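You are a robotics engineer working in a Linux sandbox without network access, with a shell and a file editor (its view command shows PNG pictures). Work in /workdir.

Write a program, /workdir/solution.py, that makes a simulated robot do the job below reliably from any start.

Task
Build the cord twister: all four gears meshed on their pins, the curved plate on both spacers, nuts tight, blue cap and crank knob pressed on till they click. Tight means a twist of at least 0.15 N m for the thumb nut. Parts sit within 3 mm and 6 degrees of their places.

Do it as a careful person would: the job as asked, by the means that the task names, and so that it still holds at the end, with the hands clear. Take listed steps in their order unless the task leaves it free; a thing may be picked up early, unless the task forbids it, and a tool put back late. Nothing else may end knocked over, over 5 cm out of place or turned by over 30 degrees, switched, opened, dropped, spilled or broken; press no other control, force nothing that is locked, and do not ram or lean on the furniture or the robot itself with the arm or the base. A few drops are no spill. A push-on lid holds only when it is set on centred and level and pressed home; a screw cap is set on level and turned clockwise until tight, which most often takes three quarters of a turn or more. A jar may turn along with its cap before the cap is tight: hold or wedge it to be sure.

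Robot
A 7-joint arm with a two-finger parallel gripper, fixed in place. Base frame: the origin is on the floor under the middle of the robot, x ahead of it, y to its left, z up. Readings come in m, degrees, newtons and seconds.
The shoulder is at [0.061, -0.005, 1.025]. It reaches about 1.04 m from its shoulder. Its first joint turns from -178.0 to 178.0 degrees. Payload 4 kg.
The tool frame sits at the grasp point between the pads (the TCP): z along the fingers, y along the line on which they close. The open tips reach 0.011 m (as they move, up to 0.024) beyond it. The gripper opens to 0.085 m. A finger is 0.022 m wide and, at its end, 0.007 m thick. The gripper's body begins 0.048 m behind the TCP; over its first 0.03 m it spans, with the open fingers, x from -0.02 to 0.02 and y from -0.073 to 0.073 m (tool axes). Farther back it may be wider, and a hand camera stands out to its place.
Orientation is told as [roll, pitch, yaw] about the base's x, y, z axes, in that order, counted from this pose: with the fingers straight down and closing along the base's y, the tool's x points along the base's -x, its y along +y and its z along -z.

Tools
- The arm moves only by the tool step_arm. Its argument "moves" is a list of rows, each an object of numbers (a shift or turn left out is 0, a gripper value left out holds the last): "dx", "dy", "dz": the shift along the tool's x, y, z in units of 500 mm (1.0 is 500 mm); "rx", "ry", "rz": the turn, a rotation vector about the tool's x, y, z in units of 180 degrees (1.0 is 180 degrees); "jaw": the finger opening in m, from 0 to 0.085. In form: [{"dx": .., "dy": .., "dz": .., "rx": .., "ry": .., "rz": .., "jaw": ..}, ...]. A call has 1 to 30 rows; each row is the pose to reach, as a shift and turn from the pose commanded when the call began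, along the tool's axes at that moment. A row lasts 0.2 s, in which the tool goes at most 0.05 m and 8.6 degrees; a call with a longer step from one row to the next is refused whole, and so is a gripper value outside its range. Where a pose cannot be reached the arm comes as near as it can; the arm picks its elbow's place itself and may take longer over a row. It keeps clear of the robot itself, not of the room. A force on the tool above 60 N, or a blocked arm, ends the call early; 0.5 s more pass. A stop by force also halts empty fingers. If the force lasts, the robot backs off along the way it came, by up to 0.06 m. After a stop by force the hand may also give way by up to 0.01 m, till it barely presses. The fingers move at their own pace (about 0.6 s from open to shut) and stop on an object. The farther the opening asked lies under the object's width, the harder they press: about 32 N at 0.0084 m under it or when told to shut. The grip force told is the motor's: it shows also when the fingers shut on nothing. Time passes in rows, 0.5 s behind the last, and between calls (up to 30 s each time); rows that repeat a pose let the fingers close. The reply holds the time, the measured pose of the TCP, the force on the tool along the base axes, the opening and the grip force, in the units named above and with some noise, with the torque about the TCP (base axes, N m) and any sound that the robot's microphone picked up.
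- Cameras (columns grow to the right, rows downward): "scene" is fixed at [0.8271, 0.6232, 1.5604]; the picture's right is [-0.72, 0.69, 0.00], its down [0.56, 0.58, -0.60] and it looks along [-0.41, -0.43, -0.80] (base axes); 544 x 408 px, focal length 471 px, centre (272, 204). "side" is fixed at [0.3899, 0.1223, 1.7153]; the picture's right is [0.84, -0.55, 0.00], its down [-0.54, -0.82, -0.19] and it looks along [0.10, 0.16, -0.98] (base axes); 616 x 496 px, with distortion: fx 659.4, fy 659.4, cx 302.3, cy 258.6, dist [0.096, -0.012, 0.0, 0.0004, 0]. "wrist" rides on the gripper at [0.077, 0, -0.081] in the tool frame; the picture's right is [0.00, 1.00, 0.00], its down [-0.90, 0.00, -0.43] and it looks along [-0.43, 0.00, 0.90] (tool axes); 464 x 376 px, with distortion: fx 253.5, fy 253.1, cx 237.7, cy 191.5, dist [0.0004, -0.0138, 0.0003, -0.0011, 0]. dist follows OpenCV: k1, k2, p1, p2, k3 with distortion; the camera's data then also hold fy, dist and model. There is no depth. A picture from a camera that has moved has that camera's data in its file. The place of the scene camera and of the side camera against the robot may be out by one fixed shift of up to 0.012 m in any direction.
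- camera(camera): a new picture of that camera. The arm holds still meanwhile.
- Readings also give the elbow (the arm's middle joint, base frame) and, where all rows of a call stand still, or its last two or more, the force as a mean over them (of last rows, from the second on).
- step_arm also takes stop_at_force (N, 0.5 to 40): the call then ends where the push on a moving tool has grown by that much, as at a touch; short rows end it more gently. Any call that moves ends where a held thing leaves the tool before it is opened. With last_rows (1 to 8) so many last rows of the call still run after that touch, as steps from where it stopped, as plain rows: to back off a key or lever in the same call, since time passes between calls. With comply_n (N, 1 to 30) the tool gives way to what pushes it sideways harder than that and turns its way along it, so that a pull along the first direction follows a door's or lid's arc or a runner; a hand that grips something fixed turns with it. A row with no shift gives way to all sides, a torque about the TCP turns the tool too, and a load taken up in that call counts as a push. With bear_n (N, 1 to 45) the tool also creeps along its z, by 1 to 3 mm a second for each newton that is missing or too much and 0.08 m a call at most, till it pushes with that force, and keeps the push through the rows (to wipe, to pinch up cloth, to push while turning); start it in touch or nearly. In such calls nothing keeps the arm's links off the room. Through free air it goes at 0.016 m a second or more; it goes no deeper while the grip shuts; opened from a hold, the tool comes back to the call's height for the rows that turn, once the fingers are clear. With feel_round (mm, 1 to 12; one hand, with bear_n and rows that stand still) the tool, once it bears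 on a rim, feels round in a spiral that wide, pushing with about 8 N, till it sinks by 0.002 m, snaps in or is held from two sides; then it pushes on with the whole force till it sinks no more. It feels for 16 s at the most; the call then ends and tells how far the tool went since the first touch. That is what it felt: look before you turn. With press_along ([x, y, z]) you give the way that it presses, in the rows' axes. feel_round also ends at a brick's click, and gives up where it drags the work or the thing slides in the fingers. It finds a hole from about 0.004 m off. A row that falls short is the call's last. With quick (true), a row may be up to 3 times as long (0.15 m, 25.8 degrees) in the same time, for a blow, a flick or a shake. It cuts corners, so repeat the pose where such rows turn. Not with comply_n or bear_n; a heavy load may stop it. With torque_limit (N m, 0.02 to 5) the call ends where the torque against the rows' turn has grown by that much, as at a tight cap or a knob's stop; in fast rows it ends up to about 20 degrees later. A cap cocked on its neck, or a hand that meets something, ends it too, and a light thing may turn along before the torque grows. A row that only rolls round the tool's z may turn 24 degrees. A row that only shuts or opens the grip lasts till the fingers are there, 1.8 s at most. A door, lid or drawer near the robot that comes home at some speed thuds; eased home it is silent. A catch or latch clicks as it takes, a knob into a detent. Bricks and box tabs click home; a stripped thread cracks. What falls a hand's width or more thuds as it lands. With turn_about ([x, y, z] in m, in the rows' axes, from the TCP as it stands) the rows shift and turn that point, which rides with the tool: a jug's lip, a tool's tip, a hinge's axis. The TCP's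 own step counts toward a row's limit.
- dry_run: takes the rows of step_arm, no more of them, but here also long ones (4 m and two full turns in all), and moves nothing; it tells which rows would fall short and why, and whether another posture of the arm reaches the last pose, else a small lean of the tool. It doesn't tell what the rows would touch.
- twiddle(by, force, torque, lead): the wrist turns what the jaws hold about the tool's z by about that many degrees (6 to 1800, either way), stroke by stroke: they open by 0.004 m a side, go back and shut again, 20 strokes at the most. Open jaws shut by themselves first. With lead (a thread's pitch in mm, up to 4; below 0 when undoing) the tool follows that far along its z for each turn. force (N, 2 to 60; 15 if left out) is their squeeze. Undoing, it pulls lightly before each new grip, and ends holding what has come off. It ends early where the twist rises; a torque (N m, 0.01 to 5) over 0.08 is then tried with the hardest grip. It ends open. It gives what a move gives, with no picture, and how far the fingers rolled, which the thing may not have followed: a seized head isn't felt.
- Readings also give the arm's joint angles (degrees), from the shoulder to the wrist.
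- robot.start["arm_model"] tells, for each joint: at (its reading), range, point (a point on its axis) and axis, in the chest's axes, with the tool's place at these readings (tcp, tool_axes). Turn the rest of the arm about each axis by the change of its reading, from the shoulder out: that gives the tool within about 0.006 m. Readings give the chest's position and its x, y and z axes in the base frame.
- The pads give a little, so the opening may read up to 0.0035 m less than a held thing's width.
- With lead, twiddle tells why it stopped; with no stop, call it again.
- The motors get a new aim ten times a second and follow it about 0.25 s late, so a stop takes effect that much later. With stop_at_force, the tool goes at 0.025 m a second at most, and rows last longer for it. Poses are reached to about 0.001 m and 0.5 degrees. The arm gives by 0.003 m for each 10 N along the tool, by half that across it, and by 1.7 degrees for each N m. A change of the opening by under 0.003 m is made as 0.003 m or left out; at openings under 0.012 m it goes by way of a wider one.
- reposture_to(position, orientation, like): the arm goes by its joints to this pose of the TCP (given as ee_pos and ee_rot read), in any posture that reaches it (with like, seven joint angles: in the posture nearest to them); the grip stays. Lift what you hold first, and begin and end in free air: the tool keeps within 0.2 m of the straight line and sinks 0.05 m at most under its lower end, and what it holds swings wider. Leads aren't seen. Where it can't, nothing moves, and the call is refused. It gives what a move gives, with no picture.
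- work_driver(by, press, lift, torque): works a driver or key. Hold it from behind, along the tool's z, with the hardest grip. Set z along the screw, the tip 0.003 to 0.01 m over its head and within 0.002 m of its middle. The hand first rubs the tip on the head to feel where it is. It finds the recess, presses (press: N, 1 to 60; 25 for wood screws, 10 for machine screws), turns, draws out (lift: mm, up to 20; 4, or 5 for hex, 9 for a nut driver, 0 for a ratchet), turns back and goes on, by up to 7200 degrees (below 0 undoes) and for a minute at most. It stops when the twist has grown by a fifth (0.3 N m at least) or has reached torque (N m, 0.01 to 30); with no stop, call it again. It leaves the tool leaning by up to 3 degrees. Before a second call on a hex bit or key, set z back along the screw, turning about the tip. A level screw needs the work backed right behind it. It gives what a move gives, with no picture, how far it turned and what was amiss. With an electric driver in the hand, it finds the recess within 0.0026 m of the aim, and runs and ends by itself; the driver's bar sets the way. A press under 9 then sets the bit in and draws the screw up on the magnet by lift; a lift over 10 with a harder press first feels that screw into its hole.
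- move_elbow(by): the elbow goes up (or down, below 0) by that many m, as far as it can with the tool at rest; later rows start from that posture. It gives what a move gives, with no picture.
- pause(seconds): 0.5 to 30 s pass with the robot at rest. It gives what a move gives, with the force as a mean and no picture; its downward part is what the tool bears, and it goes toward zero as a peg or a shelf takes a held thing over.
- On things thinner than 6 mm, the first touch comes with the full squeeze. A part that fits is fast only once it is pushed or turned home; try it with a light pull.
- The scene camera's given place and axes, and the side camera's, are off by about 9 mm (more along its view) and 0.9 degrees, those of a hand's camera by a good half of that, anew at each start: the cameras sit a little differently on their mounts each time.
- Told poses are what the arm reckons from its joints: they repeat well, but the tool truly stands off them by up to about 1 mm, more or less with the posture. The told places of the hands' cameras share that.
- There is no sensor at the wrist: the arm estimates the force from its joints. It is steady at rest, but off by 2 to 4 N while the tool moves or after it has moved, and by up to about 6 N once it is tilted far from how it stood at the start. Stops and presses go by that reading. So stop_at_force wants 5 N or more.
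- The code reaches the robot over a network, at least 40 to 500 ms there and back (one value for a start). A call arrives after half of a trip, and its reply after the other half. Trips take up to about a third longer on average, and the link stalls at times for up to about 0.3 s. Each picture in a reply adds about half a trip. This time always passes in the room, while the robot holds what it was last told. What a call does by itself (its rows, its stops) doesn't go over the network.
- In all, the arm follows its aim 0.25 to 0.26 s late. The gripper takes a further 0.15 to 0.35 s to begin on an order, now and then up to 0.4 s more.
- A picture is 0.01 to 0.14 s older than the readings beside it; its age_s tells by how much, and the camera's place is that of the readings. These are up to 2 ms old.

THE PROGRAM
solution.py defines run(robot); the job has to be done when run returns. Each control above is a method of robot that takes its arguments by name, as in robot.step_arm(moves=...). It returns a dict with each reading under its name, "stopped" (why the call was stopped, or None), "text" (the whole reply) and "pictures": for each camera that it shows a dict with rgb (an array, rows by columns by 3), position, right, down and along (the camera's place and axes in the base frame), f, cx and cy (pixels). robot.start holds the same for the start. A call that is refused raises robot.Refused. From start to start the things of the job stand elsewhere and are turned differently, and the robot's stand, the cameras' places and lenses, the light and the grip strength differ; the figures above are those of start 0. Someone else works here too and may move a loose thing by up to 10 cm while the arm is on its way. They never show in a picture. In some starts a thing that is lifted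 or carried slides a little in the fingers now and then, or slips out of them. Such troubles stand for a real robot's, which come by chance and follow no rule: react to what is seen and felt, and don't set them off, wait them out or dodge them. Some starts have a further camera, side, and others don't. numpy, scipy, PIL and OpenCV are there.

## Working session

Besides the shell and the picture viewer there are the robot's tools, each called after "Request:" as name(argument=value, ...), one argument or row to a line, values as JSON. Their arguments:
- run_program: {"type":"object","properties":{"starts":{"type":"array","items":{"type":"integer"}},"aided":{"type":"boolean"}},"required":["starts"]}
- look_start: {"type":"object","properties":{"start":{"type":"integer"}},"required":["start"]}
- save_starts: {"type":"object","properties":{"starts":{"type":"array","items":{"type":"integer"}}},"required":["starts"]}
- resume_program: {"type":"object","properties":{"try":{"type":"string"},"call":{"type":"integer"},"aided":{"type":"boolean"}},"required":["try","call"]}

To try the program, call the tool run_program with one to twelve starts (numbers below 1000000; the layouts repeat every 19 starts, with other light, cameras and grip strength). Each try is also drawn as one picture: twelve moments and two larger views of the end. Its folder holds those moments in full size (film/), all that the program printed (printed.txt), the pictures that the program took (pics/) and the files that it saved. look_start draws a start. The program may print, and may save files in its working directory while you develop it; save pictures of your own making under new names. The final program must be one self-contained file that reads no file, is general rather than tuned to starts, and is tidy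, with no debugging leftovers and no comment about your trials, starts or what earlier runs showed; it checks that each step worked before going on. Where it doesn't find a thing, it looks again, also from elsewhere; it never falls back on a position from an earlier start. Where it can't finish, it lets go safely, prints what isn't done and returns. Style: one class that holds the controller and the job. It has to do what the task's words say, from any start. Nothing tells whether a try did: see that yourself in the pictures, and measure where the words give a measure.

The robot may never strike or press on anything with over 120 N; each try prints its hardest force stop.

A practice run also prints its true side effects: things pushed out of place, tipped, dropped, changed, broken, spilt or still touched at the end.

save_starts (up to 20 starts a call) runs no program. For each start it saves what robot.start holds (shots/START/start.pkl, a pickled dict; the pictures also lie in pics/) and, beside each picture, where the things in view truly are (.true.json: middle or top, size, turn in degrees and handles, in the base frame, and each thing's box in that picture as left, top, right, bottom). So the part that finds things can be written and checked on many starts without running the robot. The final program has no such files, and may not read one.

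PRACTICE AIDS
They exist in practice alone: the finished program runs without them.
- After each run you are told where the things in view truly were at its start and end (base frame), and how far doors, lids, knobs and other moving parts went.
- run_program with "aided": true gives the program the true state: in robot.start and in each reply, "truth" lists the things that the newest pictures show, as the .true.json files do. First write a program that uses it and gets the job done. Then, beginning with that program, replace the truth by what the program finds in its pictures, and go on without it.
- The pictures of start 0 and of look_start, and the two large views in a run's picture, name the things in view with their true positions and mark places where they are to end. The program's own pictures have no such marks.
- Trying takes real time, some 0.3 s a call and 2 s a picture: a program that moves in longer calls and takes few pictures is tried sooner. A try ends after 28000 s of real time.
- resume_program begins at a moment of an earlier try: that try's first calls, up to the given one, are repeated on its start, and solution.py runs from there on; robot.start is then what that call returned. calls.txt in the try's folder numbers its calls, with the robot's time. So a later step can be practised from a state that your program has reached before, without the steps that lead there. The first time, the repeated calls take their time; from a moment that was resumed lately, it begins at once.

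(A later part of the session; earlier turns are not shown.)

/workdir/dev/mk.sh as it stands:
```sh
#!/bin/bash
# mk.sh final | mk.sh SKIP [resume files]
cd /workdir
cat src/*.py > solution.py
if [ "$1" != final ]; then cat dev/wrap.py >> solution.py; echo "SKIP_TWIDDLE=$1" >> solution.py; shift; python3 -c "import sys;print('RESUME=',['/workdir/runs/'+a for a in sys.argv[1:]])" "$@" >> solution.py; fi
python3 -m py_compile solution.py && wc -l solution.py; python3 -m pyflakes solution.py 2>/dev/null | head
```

```bash
cd /workdir; sed -n 1,520p src/x_job.py
```

```text
# ---------------------------------------------------------------- the controller and the job

STEPS = [(part_kind, slot) for part_kind in KINDS for slot in range(part_kind.count)]
ENTRY = {RED_GEAR.name: 36.6, HOOK_GEAR.name: 15.4, SPACER.name: 30, PLATE.name: 33,
         NUT.name: 10, CAP.name: 8, KNOB.name: 9}
FASTENED = (NUT.name, CAP.name, KNOB.name)
NUT_TORQUE = 0.25
ATTEMPTS = 7
SURE = 2.0


class TwisterBuilder:
    """Moves the arm, keeps track of the parts and builds the twister.

    A step that goes wrong raises RuntimeError; the builder then frees its hand, looks at the
    table anew and tries that step again.
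    """

    def __init__(self, robot):
        self.robot = robot
        joints = robot.start["arm_model"]["point"]
        self.shoulder = (np.array(robot.start["chest position"])
                         + np.r_[joints[0][:2], joints[1][2]] @ np.array(robot.start["chest axes"]))
        self.mount, self.offsets, self.table = MOUNT, [], frame()
        self.white = np.full((MAP_SIZE[0], 3), 170, np.float32)
        self.board = self.base = self.heights = self.held = None
        self.loose, self.fitted, self.phase = [], [], -90.0
        self.todo, self.attempt, self.clicks = list(STEPS), 0, 0
        self.read(robot.start)

    # ------------------------------------------------------------ moving

    def read(self, reply):
        self.reply, self.opening = reply, reply["grip_width"]
        axes = Rotation.from_euler("xyz", reply["ee_rot"], degrees=True).as_matrix() @ TOOL_DOWN
        self.tcp = frame(reply["ee_pos"], axes)
        self.clicks += any(line.startswith("heard") and ("snap" in line or "click" in line)
                           for line in reply["text"].splitlines())
        if self.held and (self.opening < 0.4 * self.held.width or "left the tool" in reply["text"]):
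            name, self.held = self.held.kind.name, None
            raise RuntimeError(f"the {name} slipped out of the fingers")

    def follow(self, poses, jaw=None, **options):
        rows = [row(inverse(self.tcp) @ pose) for pose in poses]
        if jaw is not None:
            rows[0]["jaw"] = float(np.clip(jaw, 0, WIDEST))
        self.read(self.robot.step_arm(moves=rows, **options))

    def shift(self, *steps, **options):
        """Rows that shift the tool's aim by so many millimetres along the base's axes."""
        self.follow([shifted(self.tcp, np.array(step) * MM) for step in steps], **options)

    def set_jaw(self, opening):
        self.follow([self.tcp], opening)

    def miss(self, goal):
        """How far the tool is from a pose; a degree counts as a millimetre."""
        error = inverse(goal) @ self.tcp
        return max(np.linalg.norm(error[:3, 3]), np.linalg.norm(turn_vector(error)) * MM)

    def go(self, goal, jaw=None, stride=45 * MM, settle=0, **options):
        """Goes straight to a pose.  Tells whether nothing stopped the tool."""
        for _ in range(5):
            poses = route(self.tcp, goal, self.shoulder, stride) + [goal] * settle
            self.follow(poses[:24], jaw, **options)
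            if self.reply["stopped"] or len(poses) <= 24:
                break
        return not self.reply["stopped"]

    def go_freely(self, goal, jaw=None, **options):
        if not self.go(goal, jaw, **options):
            raise RuntimeError("the hand was stopped on its way")

    def swing_to(self, goal, like):
        """Goes to a pose in a posture like the given one.  Tells whether the arm found a way."""
        angles = Rotation.from_matrix(goal[:3, :3] @ TOOL_DOWN).as_euler("xyz", degrees=True)
        try:
            self.read(self.robot.reposture_to(position=goal[:3, 3].tolist(),
                                              orientation=angles.tolist(), like=like.tolist()))
        except self.robot.Refused:
            return False
        return True

    def reposture(self, goal, like=None):
        """Goes to a pose by the joints; a part of the way first, where the swing is too wide."""
        like = postures(goal[None], self.shoulder)[1][0] if like is None else like
        for _ in range(4):
            if self.swing_to(goal, like):
                return
            joints, points = np.array(self.reply["joint angles"]), self.outline(self.opening)
            for share in (0.5, 0.35, 0.2):
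                between = joints + share * (like - joints)
                if self.swing_to(self.raised(pose_at(between, self.shoulder), points, 0.17), between):
                    break
        self.go_freely(goal)

    def outline(self, opening):
        """Points on the hand and on what it holds, in the tool's frame."""
        held = [apply(self.held.hold, self.held.kind.skin[::5])] if self.held else []
        return np.vstack([finger_points(self.opening), finger_points(opening), BULK, *held])

    def raised(self, pose, points, height):
        """The pose, lifted until these points of the hand are so high over the table."""
        lowest = apply(pose, points)[:, 2].min() - self.table[2, 3]
        return shifted(pose, max(height - lowest, 0) * UP)

    def travel(self, goal, jaw=None):
        """Goes up, across and down to a pose in free air; by the joints where rows would
        strain the wrist."""
        points, room = self.outline(self.opening if jaw is None else jaw), self.room()
        strain, joints = postures(np.array([self.tcp] + route(self.tcp, goal, self.shoulder)),
                                  self.shoulder)
        wrist = np.r_[[self.reply["joint angles"]], joints][:, 4:]
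        by_joints = (np.abs(np.diff(wrist, axis=0)).max() > 75 or strain[1:].max() > 2
                     or wrist[:, 1].min() < 0 < wrist[:, 1].max())
        lowest, margin = (0.17, 0.07) if by_joints else (0.07, 0.02)
        for height in np.arange(lowest, 0.25, 0.01):
            up, over = (self.raised(pose, points, height) for pose in (self.tcp, goal))
            path = np.array([up] + route(up, over, self.shoulder, 12 * MM))
            if headroom(path, points, room.to_map, room.wide)[0].min() > margin:
                break
        if self.miss(up) > 3 * MM:
            self.go_freely(up)
        if by_joints:
            self.reposture(over, joints[-1])
        if not by_joints or jaw is not None:
            self.go_freely(over, jaw)
        if self.miss(goal) > 2 * MM:
            self.go_freely(goal, stride=30 * MM)
        if self.miss(goal) > 8 * MM:
            raise RuntimeError("the arm couldn't get there")

    def rise(self, height):
        """Lifts the hand straight up, till all of it is so high over the table."""
        self.go(self.raised(self.tcp, self.outline(self.opening), height), stride=30 * MM)

    # ------------------------------------------------------------ looking

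    def look(self):
        view = make_view(self.robot.camera(camera="wrist")["pictures"]["wrist"])
        view.opening = self.opening
        self.offsets.append((view.told @ inverse(MOUNT))[:3, 3] - self.tcp[:3, 3])
        return self.aligned(view)

    def aligned(self, view):
        """The view with its place, its blind spots and its white as they are known by now."""
        view.hand = shifted(view.told @ inverse(MOUNT), -np.median(self.offsets, 0))
        view.pose = view.hand @ self.mount
        view.white = self.white[cells_of(apply(inverse(self.table) @ view.pose, 0.2 * UP))[1]]
        view.cover = np.float32(np.where(finger_mask(view, self.mount, view.opening, 2), 0, 9))
        return view

    def along_board(self):
        """The easier of the two yaws that put the hand's x along the board."""
        yaw, easy = heading(self.table[:3, 0]), heading(self.table[:3, 3] - self.shoulder) + 180
        return easy + wrap(yaw - easy, 180)

    def sweep(self, across=0.04, distance=0.28):
        """Pictures from a row of places along the board."""
        views = []
        for x in np.linspace(0.36, -0.36, 13):
            goal = viewpoint(apply(self.table, [x, across, 0]), distance, self.along_board(), 12,
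                             self.shoulder)
            if views or self.heights is None:
                self.go_freely(goal, WIDEST)
            else:
                self.travel(goal, WIDEST)
            views.append(self.look())
        return views

    def board_guesses(self):
        """Where the board may be, by the fixed cameras first and then by looking round."""
        views = [make_view(picture) for picture in self.robot.start["pictures"].values()]
        guesses = [spot_board(view, self.shoulder) for view in views]
        yield from (pose for pose, score in sorted(guesses, key=lambda g: -g[1]) if score > 0.25)
        for bearing in (40, 0, -40, 80, -80):
            goal = viewpoint(self.shoulder + 0.55 * direction(bearing) - 0.25 * UP, 0.45,
                             bearing + 180, 12, self.shoulder)
            self.reposture(goal)
            pose, score = spot_board(self.look(), self.shoulder)
            if score > 0.25:
                yield pose

    def find_the_work(self):
        for self.table in self.board_guesses():
            try:
                return self.first_survey()
            except RuntimeError as trouble:
                print(f"looking for the base: {trouble}")
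        raise RuntimeError("the twister's base wasn't found")

    def first_survey(self):
        """Finds the table's height, the base, the parts, and the camera's place on the hand."""
        goal = viewpoint(apply(self.table, [-0.035, 0, 0]), 0.34, self.along_board(), 12,
                         self.shoulder)
        self.reposture(goal)
        pair = [self.look()]
        self.go_freely(shifted(goal, 0.07 * self.table[:3, 0]), WIDEST)
        pair.append(self.look())
        points = stereo_points(*pair, self.table[2, 3] - 0.08, self.table[2, 3] + 0.13)
        if len(points) < 1000:
            raise RuntimeError("no table is to be seen here")
        self.table[2, 3] = table_level(points)
        views = self.sweep()
        base, score = find_base(self.measure(views[3:10]), self.table)
        if score < 0.5 or not self.calibrate(pair + views, base):
            raise RuntimeError("it isn't to be seen here")
        views = [self.aligned(view) for view in views]
        self.table[2, 3] = self.base[2, 3] - BASE_HEIGHT - BOARD_HEIGHT
        self.heights = self.measure(views)
        self.board = find_board(views, self.heights, self.table)
        self.take_stock(views)

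    def calibrate(self, views, base):
        easy = heading(base[:3, 3] - self.shoulder) + 180
        aside = np.copysign(80, wrap(self.along_board() - easy))
        turned = []
        for yaw, lean in ((aside, -12), (0, 0), (-aside, 25), (-aside, -12)):
            target = base[:3, 3] + (0.03 if lean <= 0 else 0) * direction(easy + yaw)
            self.go_freely(viewpoint(target, 0.19, easy + yaw, lean, self.shoulder))
            turned.append(self.look())
        corners = apply(base, np.c_[box_outline(*BASE_SIZE), np.zeros(4)])
        alike = [view for view in map(self.aligned, views)
                 if in_sight(view, project(view, corners)).all()]
        if not alike:
            return False
        mount, base, share = calibrate(alike, [self.aligned(view) for view in turned], base)
        if share > 0.3:
            self.mount, self.base = mount, base
        return share > 0.3

    def measure(self, views):
        return merged_heights([stereo_map(a, b, self.table) for a, b in zip(views, views[1:])])

    def survey(self):
        """Looks at the whole table anew; later attempts look from elsewhere."""
        across, distance = ((0.07, 0.31), (0.04, 0.28), (-0.03, 0.25))[self.attempt % 3]
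        views = self.sweep(across, distance)
        self.heights = self.measure(views)
        self.find_base_again(views)
        self.take_stock(views)

    def find_base_again(self, views):
        if self.refit(best_views(views, self.base[:3, 3])):
            return
        on_board = within(self.board, BOARD_SIZE, apply(self.table, MAP_GRID), 0.03)
        filled = (self.heights > BOARD_HEIGHT + BASE_HEIGHT - 7 * MM) & on_board
        pose, _ = find_rectangle(filled, BASE_SIZE, range(0, 180, 2))
        if pose is not None:
            pose = shifted(self.table @ pose, (BOARD_HEIGHT + BASE_HEIGHT) * UP)
            flipped = pose[:3, 0] @ self.base[:3, 0] < 0
            if self.refit(best_views(views, pose[:3, 3]), pose @ spin(180 * flipped), 4):
                return
        raise RuntimeError("the twister's base isn't to be seen")

    def take_stock(self, views):
        """Lists what may be the parts that are still to be fitted, the likeliest first.  Later
        attempts try more spots and care less for colour."""
        ground, points = self.ground(), apply(self.table, MAP_GRID)
        measured = np.nan_to_num(self.heights)
        level = np.clip(measured - MM, ground + 7 * MM, ground + 25 * MM)
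        colours = median_map(colours_at(views, points + level[..., None] * UP))
        felt = (within(self.board, BOARD_SIZE, points, -0.01)
                & (np.abs(measured - BOARD_HEIGHT) < 3 * MM))
        self.white = felt_colours(colours, felt)
        views = [self.aligned(view) for view in views]
        built = relief_of(self.table, self.built(), ground)
        rise = measured - np.where(built > BOARD_HEIGHT + MM, cv2.dilate(built, disc(1)), built)
        outside = (np.abs(apply(inverse(self.board), points)[..., :2]) - BOARD_SIZE / 2).max(-1)
        doubt = np.clip((outside - 0.09) * 8, 0, 0.4)
        found, site = [], self.site()
        for part_kind in KINDS:
            wanted = self.wanted(part_kind)
            alike = likeness(colours, self.white, part_kind) ** (3 / (3 + self.attempt))
            count = wanted + 3 + self.attempt if wanted else 0
            for merit, spot, rotation in likely_spots(part_kind, alike, rise, doubt, count):
                seeing = best_views(views, apply(self.table, spot + 0.01 * UP))
                if merit > 0.15 and len(seeing) > 1:
                    part = identify(seeing, part_kind, spot, self.table[:3, :3] @ rotation,
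                                    site, 12 * MM)
                    part.merit = merit + part.score
                    found.append(part)
        self.loose = []
        for part in sorted(found, key=lambda part: -part.merit):
            if part.merit > 0.55 and not any(overlap(part, other) for other in self.loose):
                self.loose.append(part)

    def close_views(self, point, lean=12):
        """Three pictures of a point from near by, which also renew the heights round it."""
        easy = heading(point - self.shoulder) + 180
        room = make_room(self.table, self.relief(), self.shoulder, 5)
        fingers = finger_points(WIDEST) + 15 * MM * UP
        choices = []
        for distance, yaw in product((0.17, 0.21, 0.26), (0, 45, -45, 90, -90)):
            middle = viewpoint(point, distance, easy + yaw, lean, self.shoulder)
            poses = np.array([middle @ frame([0, y * MM, 0]) for y in range(-45, 46, 15)])
            choices.append((hand_cost(poses, fingers, room).max() + 10 * distance + abs(yaw) / 200,
                            -distance, poses[::3]))
        views = []
        for pose in min(choices, key=lambda choice: choice[:2])[2]:
            if views:
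                self.go_freely(pose)
            else:
                self.travel(pose, WIDEST)
            views.append(self.look())
        layers = [stereo_map(a, b, self.table) for a, b in zip(views, views[1:])]
        near = np.linalg.norm((apply(self.table, MAP_GRID) - point)[..., :2], axis=2) < 0.09
        self.heights = np.where(near, merged_heights(layers + [self.heights]), self.heights)
        return views

    def refit(self, views, base=None, slack=1):
        """Fits the base and the red gear's turn to the views.  Tells whether the base is there."""
        base = self.base if base is None else base
        parts = self.built(base)[1:]
        held = [[Record(kind=self.held.kind, pose=view.hand @ self.held.hold)] if self.held else []
                for view in views]
        bare = [covered(view, parts + extra) for view, extra in zip(views, held)]
        geared = [covered(view, parts[1:] + extra) for view, extra in zip(views, held) if parts]

        def layout(x):
            placed = nudged(base, x)
            gear = placed @ seat_of(RED_GEAR, 0, self.phase + x[6])
            return ([(view, BASE_SOLIDS, inverse(view.pose) @ placed) for view in bare]
                    + [(view, RED_GEAR.solids, inverse(view.pose) @ gear) for view in geared])

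        sigma = [1.5 * slack, 1.5 * slack, 0.3, 0.1, 0.1, slack, 5]
        reaches = (12, 10, 8, 6, 5, 3.5, 2.5, 2, 1.5, 1.5)[0 if slack > 1 else 4:]
        values, shares = fit_edges(layout, np.zeros(7), sigma, reaches) if views else (0, [np.nan])
        self.last_shares = shares
        if np.isnan(shares).all() or np.nanmean(shares) < 0.36:
            return False
        self.base, self.phase = nudged(base, values), self.phase + values[6]
        return True

    # ------------------------------------------------------------ what is where

    def wanted(self, part_kind):
        return part_kind.count - sum(part.kind is part_kind for part in self.fitted)

    def seat(self, part):
        return self.base @ seat_of(part.kind, part.slot, self.phase)

    def built(self, base=None):
        """The base's pins and the parts on them."""
        base = self.base if base is None else base
        return [Record(kind=PINS, pose=base)] + [
            Record(kind=part.kind, pose=base @ seat_of(part.kind, part.slot, self.phase))
            for part in self.fitted]

    def likely(self, part_kind):
        return [part for part in self.loose if part.kind is part_kind][:self.wanted(part_kind)]

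    def ground(self):
        return ground_of(self.table, self.board, self.base)

    def site(self):
        return Record(table=self.table, heights=self.heights,
                      ground=relief_of(self.table, self.built()[1:], self.ground()))

    def relief(self, without=None, least=0.0):
        """The heights of all that stands on the table, but for one part and for unknown things
        lower than least."""
        parts = self.built() + sum(map(self.likely, KINDS), [])
        others = relief_of(self.table, [part for part in parts if part is not without], self.ground())
        known = relief_of(self.table, [without] if without else [], others)
        clutter = clutter_of(self.heights, known)
        return np.maximum(others, clutter * (clutter > least))

    def room(self, without=None):
        return make_room(self.table, self.relief(without), self.shoulder)

    def forget(self, part):
        """Takes a part off the list and off the map; whatever it rested on stays."""
        self.loose = [other for other in self.loose if other is not part]
        under = cv2.dilate(relief_of(self.table, [part]), disc(3))
        bottom = float(apply(inverse(self.table) @ part.pose, part.kind.skin)[:, 2].min())
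        self.heights = np.where((under > 0) & (self.heights < under + 6 * MM),
                                np.fmin(self.heights, np.maximum(self.ground(), bottom)),
                                self.heights)

    def note(self, part):
        """Puts a part that is known for sure at the head of the list."""
        part.merit = SURE
        self.loose = [part] + [other for other in self.loose
                               if other is not part and not overlap(part, other)]

    # ------------------------------------------------------------ taking and setting down

    def locate(self, part):
        """Looks closely at a part and renews its pose.  Tells whether it is there."""
        middle = apply(part.pose, part.kind.middle)
        views = self.close_views(middle)
        spot, site = apply(inverse(self.table), middle), self.site()
        found = identify(views, part.kind, spot, part.pose[:3, :3], site, 10 * MM)
        if found.score < 0.6:
            wider = identify(views, part.kind, spot, part.pose[:3, :3], site, 24 * MM)
            found = max(found, wider, key=lambda fit: fit.score)
        self.last_found = found, views
        there = found.score > max(0.54 - 0.04 * self.attempt - 0.06 * (part.merit >= SURE), 0.4)
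        if there:
            part.pose = found.pose
            self.note(part)
        return there

    def plan_for(self, part, slot):
        """The next move of a part: to its seat, to the felt, or out of a tight spot.  Failing
        these, the fingers may go closer to things and feel their way."""
        room, place = self.room(part), self.base @ seat_of(part.kind, slot, self.phase)
        spots = free_spots(self.table, self.board, room.bare, part.kind)
        move = plan_move(part, place, room, spots)
        if not move or move.way == "stage" and move.cost > 5:
            move = plan_drag(part, room, self.heights) or move
        snug = make_room(self.table, self.relief(part, 14 * MM), self.shoulder, 0)
        return move or plan_move(part, place, snug, spots)

    def choose(self, part_kind, slot):
        """Finds a part of this kind that can be moved, and how."""
        unfound = self.wanted(part_kind)
        for part in [part for part in self.loose if part.kind is part_kind]:
            if not unfound or not any(part is other for other in self.loose):
                continue
            if not self.locate(part):
                self.loose = [other for other in self.loose if other is not part]
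                if part.merit > 1:
                    raise RuntimeError(f"the {part_kind.name} isn't where it was")
                continue
            unfound -= 1
            move = self.plan_for(part, slot)
            if move:
                part.pose = move.start
                return part, move
        raise RuntimeError(f"no {part_kind.name} was found that can be taken")

    def last_look_at(self, part):
        """The part's pose as the hand sees it from where it is, unless something hides it."""
        middle = apply(inverse(self.table) @ part.pose, part.kind.middle)
        others = Record(skin=relief_points(self.relief(part), middle, middle[2] + 12 * MM))
        view = covered(self.look(), [Record(kind=others, pose=self.table)])
        core = apply(inverse(view.pose) @ part.pose, part.kind.core)
        self.last_pre = view, part.pose, -1
        if in_sight(view, pixels(view, core), core[:, 2]).mean() < 0.5:
            return part.pose
        spinning = 3 if part.kind.teeth or tilt_of(part.pose) > 10 or part.kind is PLATE else 0.01
        pose, score = refine_pose([view], part.kind, part.pose, (2, 2, 0.2, 0.01, 0.01, spinning),
                                  (5, 3.5, 2.5, 2, 1.5, 1.5), part.kind.rough)
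        self.last_pre = view, pose, score
        if score < 0.35:
            raise RuntimeError(f"the {part.kind.name} is no longer there")
        return pose

    def reach_for(self, part, move):
        """Brings the opened fingers down to a part.  Returns the pose that was aimed at."""
        opening = move.width + move.gap
        points, room = self.outline(opening), self.room()
        hover = part.pose @ move.grasp @ frame(-40 * MM * UP)
        clearance, = headroom(hover[None], points, room.to_map, room.loose)
        self.travel(shifted(hover, max(15 * MM - clearance[0], 12 * MM) * UP), opening)
        goal = self.last_look_at(part) @ move.grasp
        clearance, = headroom(goal[None], finger_points(move.width, 2), room.to_map, room.tight)
        self.go_freely(shifted(goal, np.clip(5 * MM - clearance[0], 15 * MM, 45 * MM) * UP),
                       stride=15 * MM, settle=1)
        self.go(goal, stride=10 * MM, settle=1, stop_at_force=8)
        self.last_miss = inverse(goal) @ self.tcp
        if self.miss(goal) > 3 * MM:
            raise RuntimeError(f"the fingers met something beside the {part.kind.name}")
        return goal

    def drag(self, part, move):
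        self.reach_for(part, move)
        step = (move.target - move.start)[:3, 3] / MM
        self.shift(*np.outer(np.clip(np.arange(-5, 22) / 20, 0, 1), step), bear_n=6)
        self.go(shifted(self.tcp, 30 * MM * UP), stride=8 * MM)
        self.forget(part)
        self.note(Record(kind=part.kind, pose=move.target))

    def pick(self, part, move):
        part_kind, goal = part.kind, self.reach_for(part, move)
        self.set_jaw(0)
        if abs(self.opening - move.width) > 4 * MM:
            self.set_jaw(max(move.width + move.gap, self.opening + 6 * MM))
            raise RuntimeError(f"the fingers missed the {part_kind.name}")
        along = (inverse(goal) @ self.tcp)[:3, 3] * [1, 0, 1]
        self.held = Record(kind=part_kind, width=move.width, origin=part.pose,
                           hold=frame(-along) @ inverse(move.grasp))
        self.forget(part)
        self.go(shifted(self.tcp, 15 * MM * UP), stride=5 * MM)

    def check_hold(self, *views):
        """Fits the held part to pictures, for it may have turned or slid in the fingers.  They
        tell little along their line of sight, so slides are tried one way at a time.  Returns
        how far the part is from where it was thought to be."""
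        held, part_kind, hand = self.held, self.held.kind, views[-1].hand
        views = [Record(**{**vars(covered(view, self.built()[1:])), "pose": views[-1].pose})
                 for view in views]
        pivot, before = hand @ frame((tip_reach(held.width) - 6 * MM) * UP), hand @ held.hold
        spins = {RED_GEAR.name: (0, -3, 3, -6, 6), HOOK_GEAR.name: (0, -7, 7)}.get(part_kind.name, [0])
        pose, score = max((refine_pose(views, part_kind, before @ spin(a), (0.5, 0.5, 0.3, 1.5, 1.5, 2),
                                       solids=part_kind.rough, pivot=pivot)
                           for a in spins), key=lambda fit: fit[1])
        fits, across = [(pose, score)], pivot[:3, 1]
        level = unit(np.cross(UP, across))
        pivot = frame(pivot[:3, 3], np.c_[level, across, np.cross(level, across)])
        slides = ([((x, 0, 0), (2, 0.5, 0.2)) for x in (-3, 0, 3)]
                  + [((0, 0, drop), (0.2, 0.5, 2)) for drop in (3, 6)])
        for (slide, sigma), tip in product(slides, (0, -10, 10)):
            start = nudged(pivot, [*slide, 0, tip, 0]) @ inverse(pivot) @ pose
            slid, score = refine_pose(views, part_kind, start, (*sigma, 1, 6, 1),
                                      (5, 3.5, 2.5, 2, 1.5, 1.5), part_kind.rough, pivot)
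            fits.append((slid, score - 0.05 - 9 * farthest(part_kind, pose, slid)))
        self.last_hold = fits
        pose = max(fits, key=lambda fit: fit[1])[0]
        held.hold = inverse(hand) @ pose
        return farthest(part_kind, before, pose)

    def aim(self, place, height=0.0):
        """The tool's pose that has the held part so many millimetres over a place."""
        return shifted(place, height * MM * UP) @ inverse(self.held.hold)
```

```bash
cd /workdir; sed -n 520,780p src/x_job.py; cat dev/wrap.py; cat dev/s1.py; cat dev/fake.py
```

```text
    def gap(self, place):
        """How many millimetres the held part is over a place."""
        return ((self.tcp @ self.held.hold)[2, 3] - place[2, 3]) / MM

    def release(self):
        """Opens the fingers and lifts them off.  Returns the part as it was held last."""
        part, self.held = Record(kind=self.held.kind, pose=self.tcp @ self.held.hold), None
        self.set_jaw(self.opening + RELEASE_GAP + MM)
        return part

    def set_down(self, target):
        self.travel(self.aim(target, 25))
        self.check_hold(self.look())
        self.go_freely(self.aim(target, 8), stride=10 * MM)
        self.go(self.aim(target, -0.5), stride=2 * MM, settle=1, stop_at_force=6)
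        self.note(self.release())
        self.go(shifted(self.tcp, 30 * MM * UP), stride=10 * MM)

    def set_aside(self):
        """Puts the held part on a free spot of the felt."""
        self.rise(0.1)
        held, relief = self.held, self.relief()
        room = make_room(self.table, relief, self.shoulder)
        part = Record(kind=held.kind, pose=self.tcp @ held.hold)
        spots = free_spots(self.table, self.board, relief, held.kind)
        choices = []
        for tilt in held.kind.rests if spots else ():
            targets, costs = resting_targets(part, tilt, spots, room)
            costs = costs + hand_cost(targets @ inverse(held.hold),
                                      finger_points(held.width + RELEASE_GAP), room)
            choices.append((costs.min(), targets[costs.argmin()]))
        cost, target = min(choices, key=lambda choice: choice[0], default=(np.inf, None))
        self.set_down(target if np.isfinite(cost) else held.origin)

    # ------------------------------------------------------------ fitting

    def place_for(self, slot, turned):
        """The held part's seat as it is known now, turned about its own axis."""
        return self.base @ seat_of(self.held.kind, slot, self.phase) @ spin(turned)

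    def wiggle(self, reach, push, angle):
        """Presses the held part down lightly while it goes to and fro over its pin."""
        along = np.tile([0.5, 1, 0.5, -0.5, -1, -0.5], 5)[:27]
        across = np.interp(np.arange(27), [0, 6, 20, 26], [0, 0.7, -0.7, 0])
        steps = reach * np.c_[along, across, np.zeros(27)] @ turn([0, 0, angle]).T - push * UP
        self.shift(*steps, -push * UP, -push * UP)

    def check_base(self, view):
        if not (self.refit([view]) or self.refit([view], slack=4)):
            raise RuntimeError("the base isn't where it was")

    def start_on(self, slot, turned):
        """Brings the held part over its pin and a little way onto it.  Returns its seat."""
        part_kind = self.held.kind
        entry = ENTRY[part_kind.name]
        self.travel(self.aim(self.place_for(slot, turned), entry + 42))
        earlier = [self.look()]
        self.check_base(*earlier)
        self.go_freely(self.aim(self.place_for(slot, turned), entry + 9), stride=20 * MM)
        for attempt in range(3):
            view = self.look()
            slide, earlier = self.check_hold(*earlier, view), []
            if slide > 4 * MM and part_kind.name in FASTENED and self.attempt < 2:
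                raise RuntimeError(f"the {part_kind.name} slid in the fingers")
            self.check_base(view)
            place = self.place_for(slot, turned)
            self.go_freely(self.aim(place, entry + 2), stride=10 * MM, settle=1)
            self.go_freely(self.aim(place, entry - 3.7), settle=1)
            if self.gap(place) > entry - 1.9:
                self.wiggle(2.2 + attempt, 0, 60 * attempt)
            if self.gap(place) < entry - 1.9:
                return place
            self.go_freely(self.aim(place, entry + 14), stride=10 * MM)
            self.go_freely(self.aim(place, entry + 9 + 3 * attempt))
        raise RuntimeError(f"the {part_kind.name} didn't find its place")

    def lower(self, place):
        """Slides the held part down its pin, past steps and other gears' teeth."""
        part_kind, gap = self.held.kind, np.inf
        for attempt, twist in enumerate((9, -9, 18, 4, -4, 13, -13)):
            self.go(self.aim(place, -0.5), stride=4 * MM, settle=1, stop_at_force=6)
            before, gap = gap, self.gap(place)
            if gap < 1.5 or max(before, gap) < 3:
                return
            if part_kind is HOOK_GEAR and gap > 7:
                self.go_freely(self.aim(place, gap + 1.5))
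                self.go_freely(self.aim(place @ spin(twist), gap + 1.5))
                self.go(self.aim(place @ spin(twist), gap - 2.5), settle=1)
                if self.gap(place) < gap - 1.2:
                    place = place @ spin(twist)
            else:
                self.wiggle(min(1.8 + 0.3 * attempt, 2.7), 1.5, 70 * attempt)
        raise RuntimeError(f"the {part_kind.name} didn't go down")

    def rest_nut(self, place):
        """Lowers the held nut till the thread bears it, and not the stud's tip."""
        wiggles = 0
        for _ in range(6):
            before = self.gap(place)
            self.shift((0, 0, -1), (0, 0, -1))
            if self.gap(place) > before - 0.4:
                if before < 6 + wiggles:
                    break
                self.wiggle(2, 0, 70 * wiggles)
                wiggles += 1

    def press(self, place):
        """Pushes the held part down step by step, till it clicks or the push is firm."""
        clicks, rest = self.clicks, self.reply["force"][2]
        self.go(self.aim(place, 2), stride=2 * MM, settle=1, stop_at_force=6)
        for _ in range(14):
            push, gap = self.reply["force"][2] - rest, self.gap(place)
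            if self.clicks > clicks or push > 22 or gap < -2:
                return
            if push > 9 and gap > 4:
                raise RuntimeError(f"the {self.held.kind.name} didn't go on")
            self.shift((0, 0, -1.5), (0, 0, -1.5))

    def over(self, place, height, opening):
        """The easiest pose with the fingers straight down, their tips so high over a place."""
        easy = heading(place[:3, 3] - self.shoulder) + 180
        poses = np.array([frame(place[:3, 3] + (height + tip_reach(opening)) * UP,
                                tool_axes(easy + yaw)) for yaw in (0, 30, -30, 60, -60, 90, -90)])
        room = self.room()
        return poses[np.argmin(np.minimum(hand_cost(poses, finger_points(opening), room), 9))]

    def press_from_above(self, part_kind, place):
        """Presses a part home with the shut fingers."""
        goal = self.over(place, part_kind.top + 12 * MM, 0)
        self.travel(goal, 0)
        self.go(shifted(goal, -30 * MM * UP), stride=2 * MM, stop_at_force=30)
        self.go(shifted(goal, 20 * MM * UP), stride=15 * MM)

    def seen_at(self, part):
        """Looks at a part on its pin.  Returns its fit, with its offset from its seat."""
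        views = self.close_views(apply(self.seat(part), part.kind.top / 2 * UP), 38)
        self.refit(views)
        others = [other for other in self.built()[1:] if other.kind is not part.kind]
        views = [covered(view, others) for view in views]
        pose, score = max((fit_part(views, part.kind, shifted(self.seat(part), height * MM * UP),
                                    (1, 1, 2, 4, 4, 10)) for height in (0, 2, 4, 6, 8)),
                          key=lambda fit: fit[1])
        self.last_seen = views, pose, score
        return Record(kind=part.kind, pose=pose, score=score,
                      offset=(inverse(self.seat(part)) @ pose)[:3, 3] / MM)

    def tighten(self, nut, height):
        """Runs a nut down its stud from this height.  Tells whether the wrist felt it tight."""
        place = self.seat(nut)
        goal = self.over(place, (np.clip(height, 0, 6.5) + 2.5) * MM, NUT.width)
        self.travel(shifted(goal, 30 * MM * UP), NUT.width + 10 * MM)
        self.refit([self.look()])
        goal = shifted(goal, (self.seat(nut) - place)[:3, 3])
        self.go(goal, stride=10 * MM, settle=1, stop_at_force=8)
        if self.miss(goal) > 3 * MM:
            raise RuntimeError("the fingers met something beside the thumb nut")
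        for _ in range(4):
            self.read(self.robot.twiddle(by=1800, force=15, torque=NUT_TORQUE, lead=1.0))
            tight = "rose to the torque" in self.reply["text"]
            if tight or self.tcp[2, 3] < place[2, 3] + tip_reach(NUT.width) + MM:
                break
        self.go(shifted(self.tcp, 30 * MM * UP), stride=10 * MM)
        return tight

    def fit(self, part_kind, slot):
        """Brings one part to its seat, by way of the felt if it has to be taken anew."""
        for _ in range(6):
            part, move = self.choose(part_kind, slot)
            if move.way == "drag":
                self.drag(part, move)
                continue
            self.pick(part, move)
            if move.way == "fit":
                break
            self.set_down(move.target)
        else:
            raise RuntimeError(f"the {part_kind.name} couldn't be set upright")
        turned = heading((inverse(self.place_for(slot, 0)) @ move.target)[:3, 0])
        place = self.start_on(slot, turned)
        clicks = self.clicks
        if part_kind is NUT:
            self.rest_nut(place)
        elif part_kind is CAP or part_kind is KNOB:
            self.press(place)
        else:
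            self.lower(place)
        part = self.release()
        self.go(shifted(self.tcp, 30 * MM * UP), stride=10 * MM)
        if part_kind is RED_GEAR:
            self.phase = heading((inverse(self.base) @ part.pose)[:3, 0])
        self.fitted.append(Record(kind=part_kind, slot=slot,
                                  fast=self.clicks > clicks or part_kind.name not in FASTENED))

    def finish(self, part):
        """Checks that a part is on its pin, makes it fast, and checks that it sits."""
        for _ in range(5):
            seen = self.seen_at(part)
            sure = part.fast and part.kind.name in FASTENED
            on_pin = seen.score > (0.25 if sure else 0.4) and np.hypot(*seen.offset[:2]) < 3
            if on_pin and part.fast and seen.offset[2] < (2 if part.kind is NUT else 3):
                return
            if not on_pin or part.kind.name not in FASTENED:
                self.fitted.pop()
                raise RuntimeError(f"the {part.kind.name} doesn't sit on its place")
            if part.kind is NUT:
                part.fast = self.tighten(part, seen.offset[2])
            else:
                clicks = self.clicks
                self.press_from_above(part.kind, self.seat(part))
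                part.fast |= self.clicks > clicks
        raise RuntimeError(f"the {part.kind.name} didn't get fast")

    def do_step(self, part_kind, slot):
        for self.attempt in range(ATTEMPTS):
            try:
                if self.attempt:
                    self.recover()
                if self.wanted(part_kind) == part_kind.count - slot:
                    self.fit(part_kind, slot)
                self.finish(self.fitted[-1])
                return
            except (RuntimeError, self.robot.Refused) as trouble:
                print(f"{part_kind.name}: {trouble}")
        raise RuntimeError(f"the {part_kind.name} couldn't be fitted")

    def recover(self):
        if self.held:
            self.set_aside()
        self.rise(0.1)
        self.survey()

    def withdraw(self):
        """Sets down what is held and takes the hand clear."""
        if self.heights is not None:
            try:
                if self.held:
                    self.set_aside()
            except (RuntimeError, self.robot.Refused) as trouble:
                print(trouble)
            self.rise(0.16)

    def build(self):
        try:
            self.find_the_work()
            while self.todo:
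                self.do_step(*self.todo[0])
                self.todo.pop(0)
            print("The cord twister is built.")
        except (RuntimeError, self.robot.Refused) as trouble:
            names = ", ".join(part_kind.name for part_kind, _ in self.todo)
            print(f"Not done, as {trouble}. Still to be fitted: {names}.")
        self.withdraw()


def run(robot):
    TwisterBuilder(robot).build()


# ---- dev wrapper
import os,pickle,time,traceback,sys
class Dev(TwisterBuilder):
    def __init__(s,robot):
        s.out=open('log.txt','w'); s.t0=time.time(); s.n=0; s.truth=None; s.pics=[]; s.calls=0; s.step='survey'
        np.set_printoptions(precision=1,suppress=True,linewidth=200)
        for name in ('step_arm','camera','twiddle','reposture_to','pause'):
            def counted(f=getattr(robot,name),**k):
                try: r=f(**k)
                except robot.Refused as x: s.say('REFUSED',str(x)[:100]); raise
                s.calls+=1; return r
            setattr(s,'_'+name,counted)
        s.start_=robot.start
        proxy=Record(start=robot.start,Refused=robot.Refused,**{n:getattr(s,'_'+n) for n in ('step_arm','camera','twiddle','reposture_to','pause')})
        cam=proxy.camera
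        def camera(**k):
            o=cam(**k); s.truth=o.get('truth'); s.pic=o['pictures'][k['camera']]; return o
        proxy.camera=camera
        super().__init__(proxy)
    def say(s,*a):
        print('c%d t%.0f'%(s.calls,s.reply['t']),*[('%.2f'%x if isinstance(x,(float,np.floating)) else x) for x in a],file=s.out,flush=True)
    def read(s,o):
        if hasattr(s,'reply'):
            who='<'.join(f.name for f in traceback.extract_stack()[-2:-8:-1] if f.name not in('follow','go','go_freely','shift','read','w','swing_to'))[:40]
            ex=' / '.join(l[:70] for l in o['text'].split('\n') if l.split(':')[0] not in ('t','ee_pos','ee_rot','force','ft_torque','grip_width','gripper_force','joint angles','elbow','chest position','chest axes','mean force') and not l.startswith('joints allow'))
            s.reply=o; s.say('   .',who,'z%.1f'%(o['ee_pos'][2]*1000-781),'F',o['force'],'w%.1f'%(o['grip_width']*1000),'q',[int(q) for q in o['joint angles']],ex)
        super().read(o)
    def look(s):
        v=super().look(); who=traceback.extract_stack()[-2].name
        s.pics.append(dict(tag=who,step=s.step,call=s.calls,pic=s.pic,tcp=s.tcp,w=s.opening,truth=s.truth,mount=s.mount,hand=v.hand,base=s.base,white=s.white,phase=s.phase,fitted=[(p.kind.name,p.slot) for p in s.fitted],held=s.held and (s.held.kind.name,s.held.hold.copy(),s.held.width)))
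        v.index=len(s.pics)-1; return v
    def err(s,K,pose):
        T=[t for t in s.truth or [] if 'centre' in t and (t['name']==K.name or K is PLATE and 'plate' in t['name'])]
        if not T: return ''
        c=apply(pose,[0,.0254,.003] if K is PLATE else [0,0,K.top/2]); t=min(T,key=lambda t:np.linalg.norm(c-t['centre']))
        return 'err %s tilt %.0f/%s'%((c-t['centre'])*1000,tilt_of(pose),t.get('tilt'))+(' yaw %.1f'%wrap(heading(pose[:3,0])-t['yaw'],360/K.teeth if K is HOOK_GEAR else 360) if K in(PLATE,RED_GEAR,HOOK_GEAR) else '')
    def calibrate(s,views,base):
        r=super().calibrate(views,base); dm=inverse(MOUNT)@s.mount; s.say('CAL',r,dm[:3,3]*1000,turn_vector(dm),s.base is not None and s.base[:3,3]*1000); return r
    def take_stock(s,views):
        super().take_stock(views); s.say('STOCK',' '.join('%s:%02d/%02d@%d,%d'%(p.kind.name[-4:],(p.merit-p.score)*100,p.score*100,*p.pose[:2,3]*1000) for p in s.loose))
    def locate(s,part):
        m=part.merit; r=super().locate(part); f,V=s.last_found; s.pics[-1]['found']=(f.kind.name,f.pose); s.say('LOCATE p%d'%V[1].index,f.kind.name,f.score,'merit',m,s.err(f.kind,f.pose)); return r
    def pick(s,part,m):
        f=lambda P:'%d/%d'%(lean_of(P)*np.sign(P[2,0]+1e-9),wrap(attitude(P,s.shoulder)[2]-heading(P[:3,3]-s.shoulder)-180))
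        s.say('PLAN',m.cost,f(part.pose@m.grasp),'>',f(m.target@m.grasp),'gap',m.gap*1000,m.way,'t%d w%.0f'%(tilt_of(m.target),m.width*1e3)); p0=part.pose; s.last_pre=None; s.last_miss=np.eye(4)
        try: super().pick(part,m)
        finally:
            if s.last_pre:
                v,p,sc=s.last_pre; s.pics[v.index]['found']=(part.kind.name,p); s.say('PICK p%d'%v.index,sc,'moved',(p[:3,3]-p0[:3,3])*1000,s.err(part.kind,p),'w %.1f'%(s.opening*1000),'miss',s.last_miss[:3,3]*1000,turn_vector(s.last_miss))
    def drag(s,part,m):
        s.say('DRAG',m.cost,'lean %d'%lean_of(part.pose@m.grasp),(m.target-m.start)[:3,3]*1e3); super().drag(part,m)
    def check_hold(s,*V):
        v=V[-1]; h=s.held.hold; r=super().check_hold(*V); F=s.last_hold; k=int(np.argmax([f[1] for f in F])); n=s.held.hold; m=s.held.kind.middle
        s.pics[v.index]['found']=(s.held.kind.name,v.hand@n)
        s.say('HOLD p%d'%v.index,F[0][1],'slid %.2f'%max(f[1] for f in F[1:]),'SLID' if k else '','far',r*1e3,(apply(n,m)-apply(h,m))*1000,turn_vector(n@inverse(h)),s.err(s.held.kind,v.hand@n)); return r
    def refit(s,views,base=None,slack=1):
        b,p=s.base,s.phase; r=super().refit(views,base,slack); d=inverse(b)@s.base
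        s.say('REFIT',r,np.round(np.array(s.last_shares)*100),d[:3,3]*1000,'yaw %.1f phase %.1f'%(turn_vector(d)[2],s.phase-p)); return r
    def gap(s,place):
        g=super().gap(place); s.say('     gap %.1f'%g,apply(inverse(place),(s.tcp@s.held.hold)[:3,3])[:2]*1000); return g
    def seen_at(s,part):
        K=part.kind; r=super().seen_at(part); s.pics[-1]['found']=(K.name,r.pose); s.say('SEEN p%d'%(len(s.pics)-1),K.name,r.score,r.offset,s.err(K,r.pose)); return r
    def do_step(s,K,slot):
        s.step='%s%d'%(K.name[-4:],slot); s.say('==== STEP',K.name,slot,'real %.0f'%(time.time()-s.t0))
        st={k:getattr(s,k) for k in('mount','offsets','white','table','board','base','heights','phase')}
        st['loose']=[{**vars(p),'kind':p.kind.name} for p in s.loose]; st['fitted']=[{**vars(p),'kind':p.kind.name} for p in s.fitted]; st['todo']=len(s.todo); st['calls']=s.calls
        pickle.dump(st,open('state_%d.pkl'%(len(STEPS)-len(s.todo)),'wb')); super().do_step(K,slot)
    def recover(s):
        s.say('#### RECOVER',s.attempt); super().recover()
    def finish(s,part):
        if SKIP_TWIDDLE and part.kind is NUT: s.seen_at(part)
        else: super().finish(part)
    def find_the_work(s):
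        if s.start_['t']<1: return super().find_the_work()
        for f in RESUME:
            st=pickle.load(open(f,'rb'))
            if f.split('/')[-2].split('start')[-1]==os.getcwd().split('start')[-1].split('_')[0]: break
        K={k.name:k for k in KINDS}; s.calls=st.pop('calls'); s.todo=STEPS[len(STEPS)-st.pop('todo'):]
        for k,v in st.items(): setattr(s,k,[Record(**{**p,'kind':K[p['kind']]}) for p in v] if k in('loose','fitted') else v)
def run(robot):
    d=Dev(robot)
    try: d.build()
    except Exception: print(traceback.format_exc()[-900:])
    finally:
        d.say('END real %.0f'%(time.time()-d.t0)); pickle.dump(d.pics,open('log.pkl','wb'))
exec(open('/workdir/dev/lib.py').read())
STEPS=[(k,s) for k in KINDS for s in range(k.count)]
def seen(views,K,slot,base,phase,fitted):
    seat_=base@seat_of(K,slot,phase)
    others=[Record(kind=KN[n],pose=base@seat_of(KN[n],s,phase)) for n,s in fitted if KN[n] is not K]
    views=[covered(v,others) for v in views]
    pose,score=max((fit_part(views,K,shifted(seat_,h*MM*UP),(1,1,2,4,4,10)) for h in (0,2,4,6,8)),key=lambda f:f[1])
    col=[]
    for v in views:
        loc=apply(inverse(v.pose)@pose,K.core); uv=pixels(v,loc); uv=uv[in_sight(v,uv)]
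        if len(uv): col.append(likeness(sample(v.rgb,uv[None]),v.white,K).mean())
    return score,np.mean(col),(inverse(seat_)@pose)[:3,3]/MM
for run in sys.argv[1:]:
    V=views_of(run); G=[i for i,v in enumerate(V) if 'found' in v.l and v.l['tag']=='close_views' and V[i-1].l['tag']=='close_views' and v.l['fitted'] and v.l['found'][0]==v.l['fitted'][-1][0] and np.linalg.norm(v.l['found'][1][:3,3]-v.l['base'][:3,3])<.09]
    out=[]
    last={len(V[i].l['fitted']):i for i in G}
    for n,i in last.items():
        l=V[i].l; W=V[i-2:i+1]; base=V[min(i+1,len(V)-1)].l['base']
        if n==11: s=seen(W,KNOB,0,base,l['phase'],l['fitted']); out.append('KNOB+ %.2f c%.2f'%s[:2])
        elif n>=4:
            K,slot=STEPS[n]; s=seen(W,K,slot,base,l['phase'],l['fitted']); out.append('%s- %.2f c%.2f/%.0f'%(K.name[-4:],*s[:2],np.hypot(*s[2][:2])))
    print(run[-3:],' | '.join(out),flush=True)
import sys,os,pickle
os.chdir('/workdir'); exec(open('dev/lib.py').read())
n=int(sys.argv[1]); FAULT=float(sys.argv[2]) if len(sys.argv)>2 else 0; d=mapped(n); L=load(SURVEYS[n]); rng=np.random.default_rng(n)
PARTS=[(r[0],r[6]) for r in pickle.load(open(f'dev/det_{n}.pkl','rb')) if np.linalg.norm(r[3])<15]
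START=pickle.load(open(f'shots/{n}/start.pkl','rb')); START['pictures']={k:v for k,v in START['pictures'].items()}
exec(compile(open('solution.py').read(),'solution.py','exec')); os.makedirs('/tmp/f_start%d'%n,exist_ok=True); os.chdir('/tmp/f_start%d'%n)
class Fake:
    class Refused(Exception): pass
    def __init__(s):
        s.start=START; s.T=frame(START['ee_pos'],Rotation.from_euler('xyz',START['ee_rot'],degrees=True).as_matrix()@TOOL_DOWN); s.w=.085; s.t=0
    def rep(s,text='',stopped=None):
        s.t+=.7
        return dict(t=s.t,ee_pos=s.T[:3,3].tolist(),ee_rot=Rotation.from_matrix(s.T[:3,:3]@TOOL_DOWN).as_euler('xyz',degrees=True).tolist(),force=[0,0,0],grip_width=s.w,text=text,stopped=stopped,**{'joint angles':postures(s.T[None],SH)[1][0].tolist()})
    def step_arm(s,moves,**k):
        assert 0<len(moves)<=30; T0=s.T; import json; json.dumps([moves,k])
        for m in moves:
            P=T0@frame([m[a]*.5 for a in('dx','dy','dz')],turn([m[a]*180 for a in('rx','ry','rz')])); e=inverse(s.T)@P
            assert np.linalg.norm(e[:3,3])<=.05 and np.linalg.norm(turn_vector(e))<=8.6,e
            s.T=P; s.t+=.2
            if 'jaw' in m:
                s.w=m['jaw']; f=sys._getframe()
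                while f and f.f_code.co_name!='pick': f=f.f_back
                if s.w==0 and f: s.w=f.f_locals['move'].width
        return s.rep('heard: snap' if rng.random()<.15 else '','bump' if rng.random()<FAULT and s.t>60 else None)
    def reposture_to(s,position,orientation,like):
        s.T=frame(position,Rotation.from_euler('xyz',orientation,degrees=True).as_matrix()@TOOL_DOWN); s.t+=4; return s.rep()
    def twiddle(s,**k): s.w=.038; return s.rep('stopped: the twist at the wrist rose to the torque asked for' if rng.random()<.4 else '')
    def pause(s,**k): return s.rep()
    def camera(s,camera):
        C=s.T@MOUNT; p=dict(L[3]['pic']); p.update(position=C[:3,3],right=C[:3,0],down=C[:3,1],along=C[:3,2]); return dict(pictures={camera:p})
spot_board=lambda v,sh:(d.table.copy(),.9); stereo_points=lambda *a:np.zeros((2000,3)); table_level=lambda p:d.table[2,3]
stereo_map=lambda a,b,t:d.H if sys._getframe(2).f_code.co_name!='close_views' and sys._getframe(1).f_code.co_name!='close_views' else d.H*np.nan
calibrate=lambda *a:(MOUNT,d.base,.6); find_board=lambda *a:d.board
_fe=fit_edges
def fit_edges(layout,values,sigma,reaches=(),prior=None):
    _fe(layout,values,sigma,(2,)); return np.array(values,float),np.full(len(layout(np.array(values,float))),.7)
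refine_pose=lambda views,k,pose,*a,**kw:(pose,.7)
search_poses=lambda v,k,poses,sp:[(1,shifted(poses[0],-.003*UP))]
fit_part=lambda views,k,pose,*a,**kw:(pose,.7)
def likely_spots(K,alike,rise,doubt,count):
    return [(.6,apply(inverse(d.table)@p,K.middle)*[1,1,0],np.eye(3)) for nm,p in PARTS if nm==K.name][-max(count-3-sys._getframe(1).f_locals['self'].attempt,0):] if count else []
def identify(views,K,spot,rot,site,slack):
    table=site.table
    f=sys._getframe(1)
    if f.f_code.co_name=='locate': return Record(kind=K,pose=f.f_locals['part'].pose,score=.8)
    return Record(kind=K,pose=min((p for nm,p in PARTS if nm==K.name),key=lambda p:np.linalg.norm(apply(p,K.middle)-apply(table,spot))),score=.8)
t=time.time(); run(Fake()); print('real',time.time()-t)
```

```bash
cd /workdir; export OMP_NUM_THREADS=1; sed -i 's/uv=uv\[in_sight(v,uv)\]/uv=uv[in_sight(v,uv,loc[:,2])]/' dev/s1.py; dev/mk.sh 0; (python3 dev/s1.py 023_start228 023_start229 023_start230 023_start231 023_start232 023_start233 > /tmp/s1a.txt 2>&1 &) ; python3 dev/s1.py 023_start234 023_start235 023_start236 023_start238 023_start241 023_start244; sleep 20; cat /tmp/s1a.txt; grep -h SEEN runs/023_*/log.txt | awk '{n=$5; for(i=5;i<=NF;i++){ if($i ~ /^0\.[0-9]+$/){print n, $i; break}}}' | sort -k1,1 -k2,2n | awk '{a[$1]=a[$1]" "$2} END{for(k in a) print k, substr(a[k],1,100)}'
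```

```text
2278 solution.py
234 acer- 0.10 c0.35/1 | acer- 0.10 c0.14/1 | late- 0.15 c0.26/0 |  nut- 0.07 c0.20/1 |  nut- 0.06 c0.13/1 |  cap- 0.12 c0.03/1 | knob- 0.10 c0.09/0 | KNOB+ 0.64 c0.52
235 acer- 0.04 c0.15/1 | acer- 0.14 c0.16/2 | late- 0.20 c0.29/0 |  nut- 0.09 c0.22/2 |  nut- 0.10 c0.19/1 |  cap- 0.12 c0.04/2 | knob- 0.15 c0.37/1 | KNOB+ 0.76 c0.90
236 acer- 0.13 c0.31/1 | acer- 0.09 c0.12/0 | late- 0.20 c0.29/1 |  nut- 0.09 c0.22/2 |  nut- 0.11 c0.17/1 |  cap- 0.13 c0.04/0 | knob- 0.13 c0.09/3 | KNOB+ 0.73 c0.76
238 acer- 0.13 c0.32/0 | acer- 0.11 c0.13/1 | late- 0.21 c0.33/0 |  nut- 0.08 c0.18/1 |  nut- 0.07 c0.11/0 |  cap- 0.15 c0.04/1 | knob- 0.17 c0.18/0 | KNOB+ 0.58 c0.34
241 acer- 0.08 c0.18/0 | acer- 0.11 c0.22/1 | late- 0.20 c0.26/1 |  nut- 0.06 c0.23/2 |  nut- 0.25 c0.44/2 |  cap- 0.10 c0.04/2 | knob- 0.12 c0.29/0 | KNOB+ 0.71 c0.80
244 acer- 0.13 c0.34/1 | acer- 0.08 c0.18/1 | late- 0.15 c0.28/0 |  nut- 0.08 c0.25/0 |  nut- 0.06 c0.21/2 |  cap- 0.09 c0.04/3 | knob- 0.11 c0.07/1 | KNOB+ 0.76 c0.96
228 acer- 0.16 c0.41/0 | acer- 0.08 c0.16/1 | late- 0.16 c0.23/0 |  nut- 0.09 c0.23/1 |  nut- 0.05 c0.18/1 |  cap- 0.12 c0.05/2 | knob- 0.08 c0.08/0 | KNOB+ 0.67 c0.81
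229 acer- 0.11 c0.29/1 | acer- 0.09 c0.17/1 | late- 0.20 c0.32/0 |  nut- 0.09 c0.22/0 |  nut- 0.06 c0.16/1 |  cap- 0.10 c0.04/0 | knob- 0.08 c0.09/0 | KNOB+ 0.75 c0.74
230 acer- 0.11 c0.36/1 | acer- 0.09 c0.18/1 | late- 0.15 c0.24/0 |  nut- 0.08 c0.24/1 |  nut- 0.04 c0.16/1 |  cap- 0.13 c0.05/2 | knob- 0.06 c0.11/3 | KNOB+ 0.65 c0.61
231 acer- 0.13 c0.34/0 | acer- 0.13 c0.17/0 | late- 0.18 c0.31/0 |  nut- 0.06 c0.19/1 |  nut- 0.07 c0.13/0 |  cap- 0.16 c0.04/2 | knob- 0.12 c0.11/0 | KNOB+ 0.66 c0.55
232 acer- 0.16 c0.34/1 | acer- 0.12 c0.18/1 | late- 0.21 c0.29/1 |  nut- 0.09 c0.23/1 |  nut- 0.07 c0.19/1 |  cap- 0.16 c0.04/2 | knob- 0.10 c0.08/0 | KNOB+ 0.75 c0.78
233 acer- 0.19 c0.32/0 | acer- 0.09 c0.10/0 | late- 0.18 c0.28/0 |  nut- 0.06 c0.19/0 |  nut- 0.12 c0.10/1 |  cap- 0.16 c0.06/2 | knob- 0.13 c0.14/0 | KNOB+ 0.63 c0.48
white  0.64 0.65 0.66 0.67 0.67 0.68 0.68 0.69 0.69 0.69 0.69 0.71 0.71 0.71 0.71 0.71 0.72 0.73 0.73 0.73
thumb  0.50 0.51 0.52 0.55 0.56 0.57 0.58 0.58 0.58 0.62 0.62 0.62 0.63 0.63 0.64 0.65 0.67 0.73 0.73 0.74
curved  0.72 0.72 0.75 0.75 0.76 0.78 0.78 0.78 0.78 0.81 0.85 0.87
crank  0.42 0.44 0.47 0.48 0.48 0.49 0.49 0.50 0.51 0.52 0.53 0.64 0.64 0.75
big  0.62 0.65 0.67 0.69 0.72 0.74 0.74 0.77 0.78 0.78 0.79 0.79
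black  0.62 0.67 0.70 0.71 0.71 0.71 0.73 0.74 0.75 0.76 0.76 0.76 0.77 0.77 0.78 0.80 0.80 0.80 0.81 0.82
blue  0.60 0.61 0.63 0.63 0.64 0.64 0.65 0.65 0.65 0.66 0.69 0.71
```

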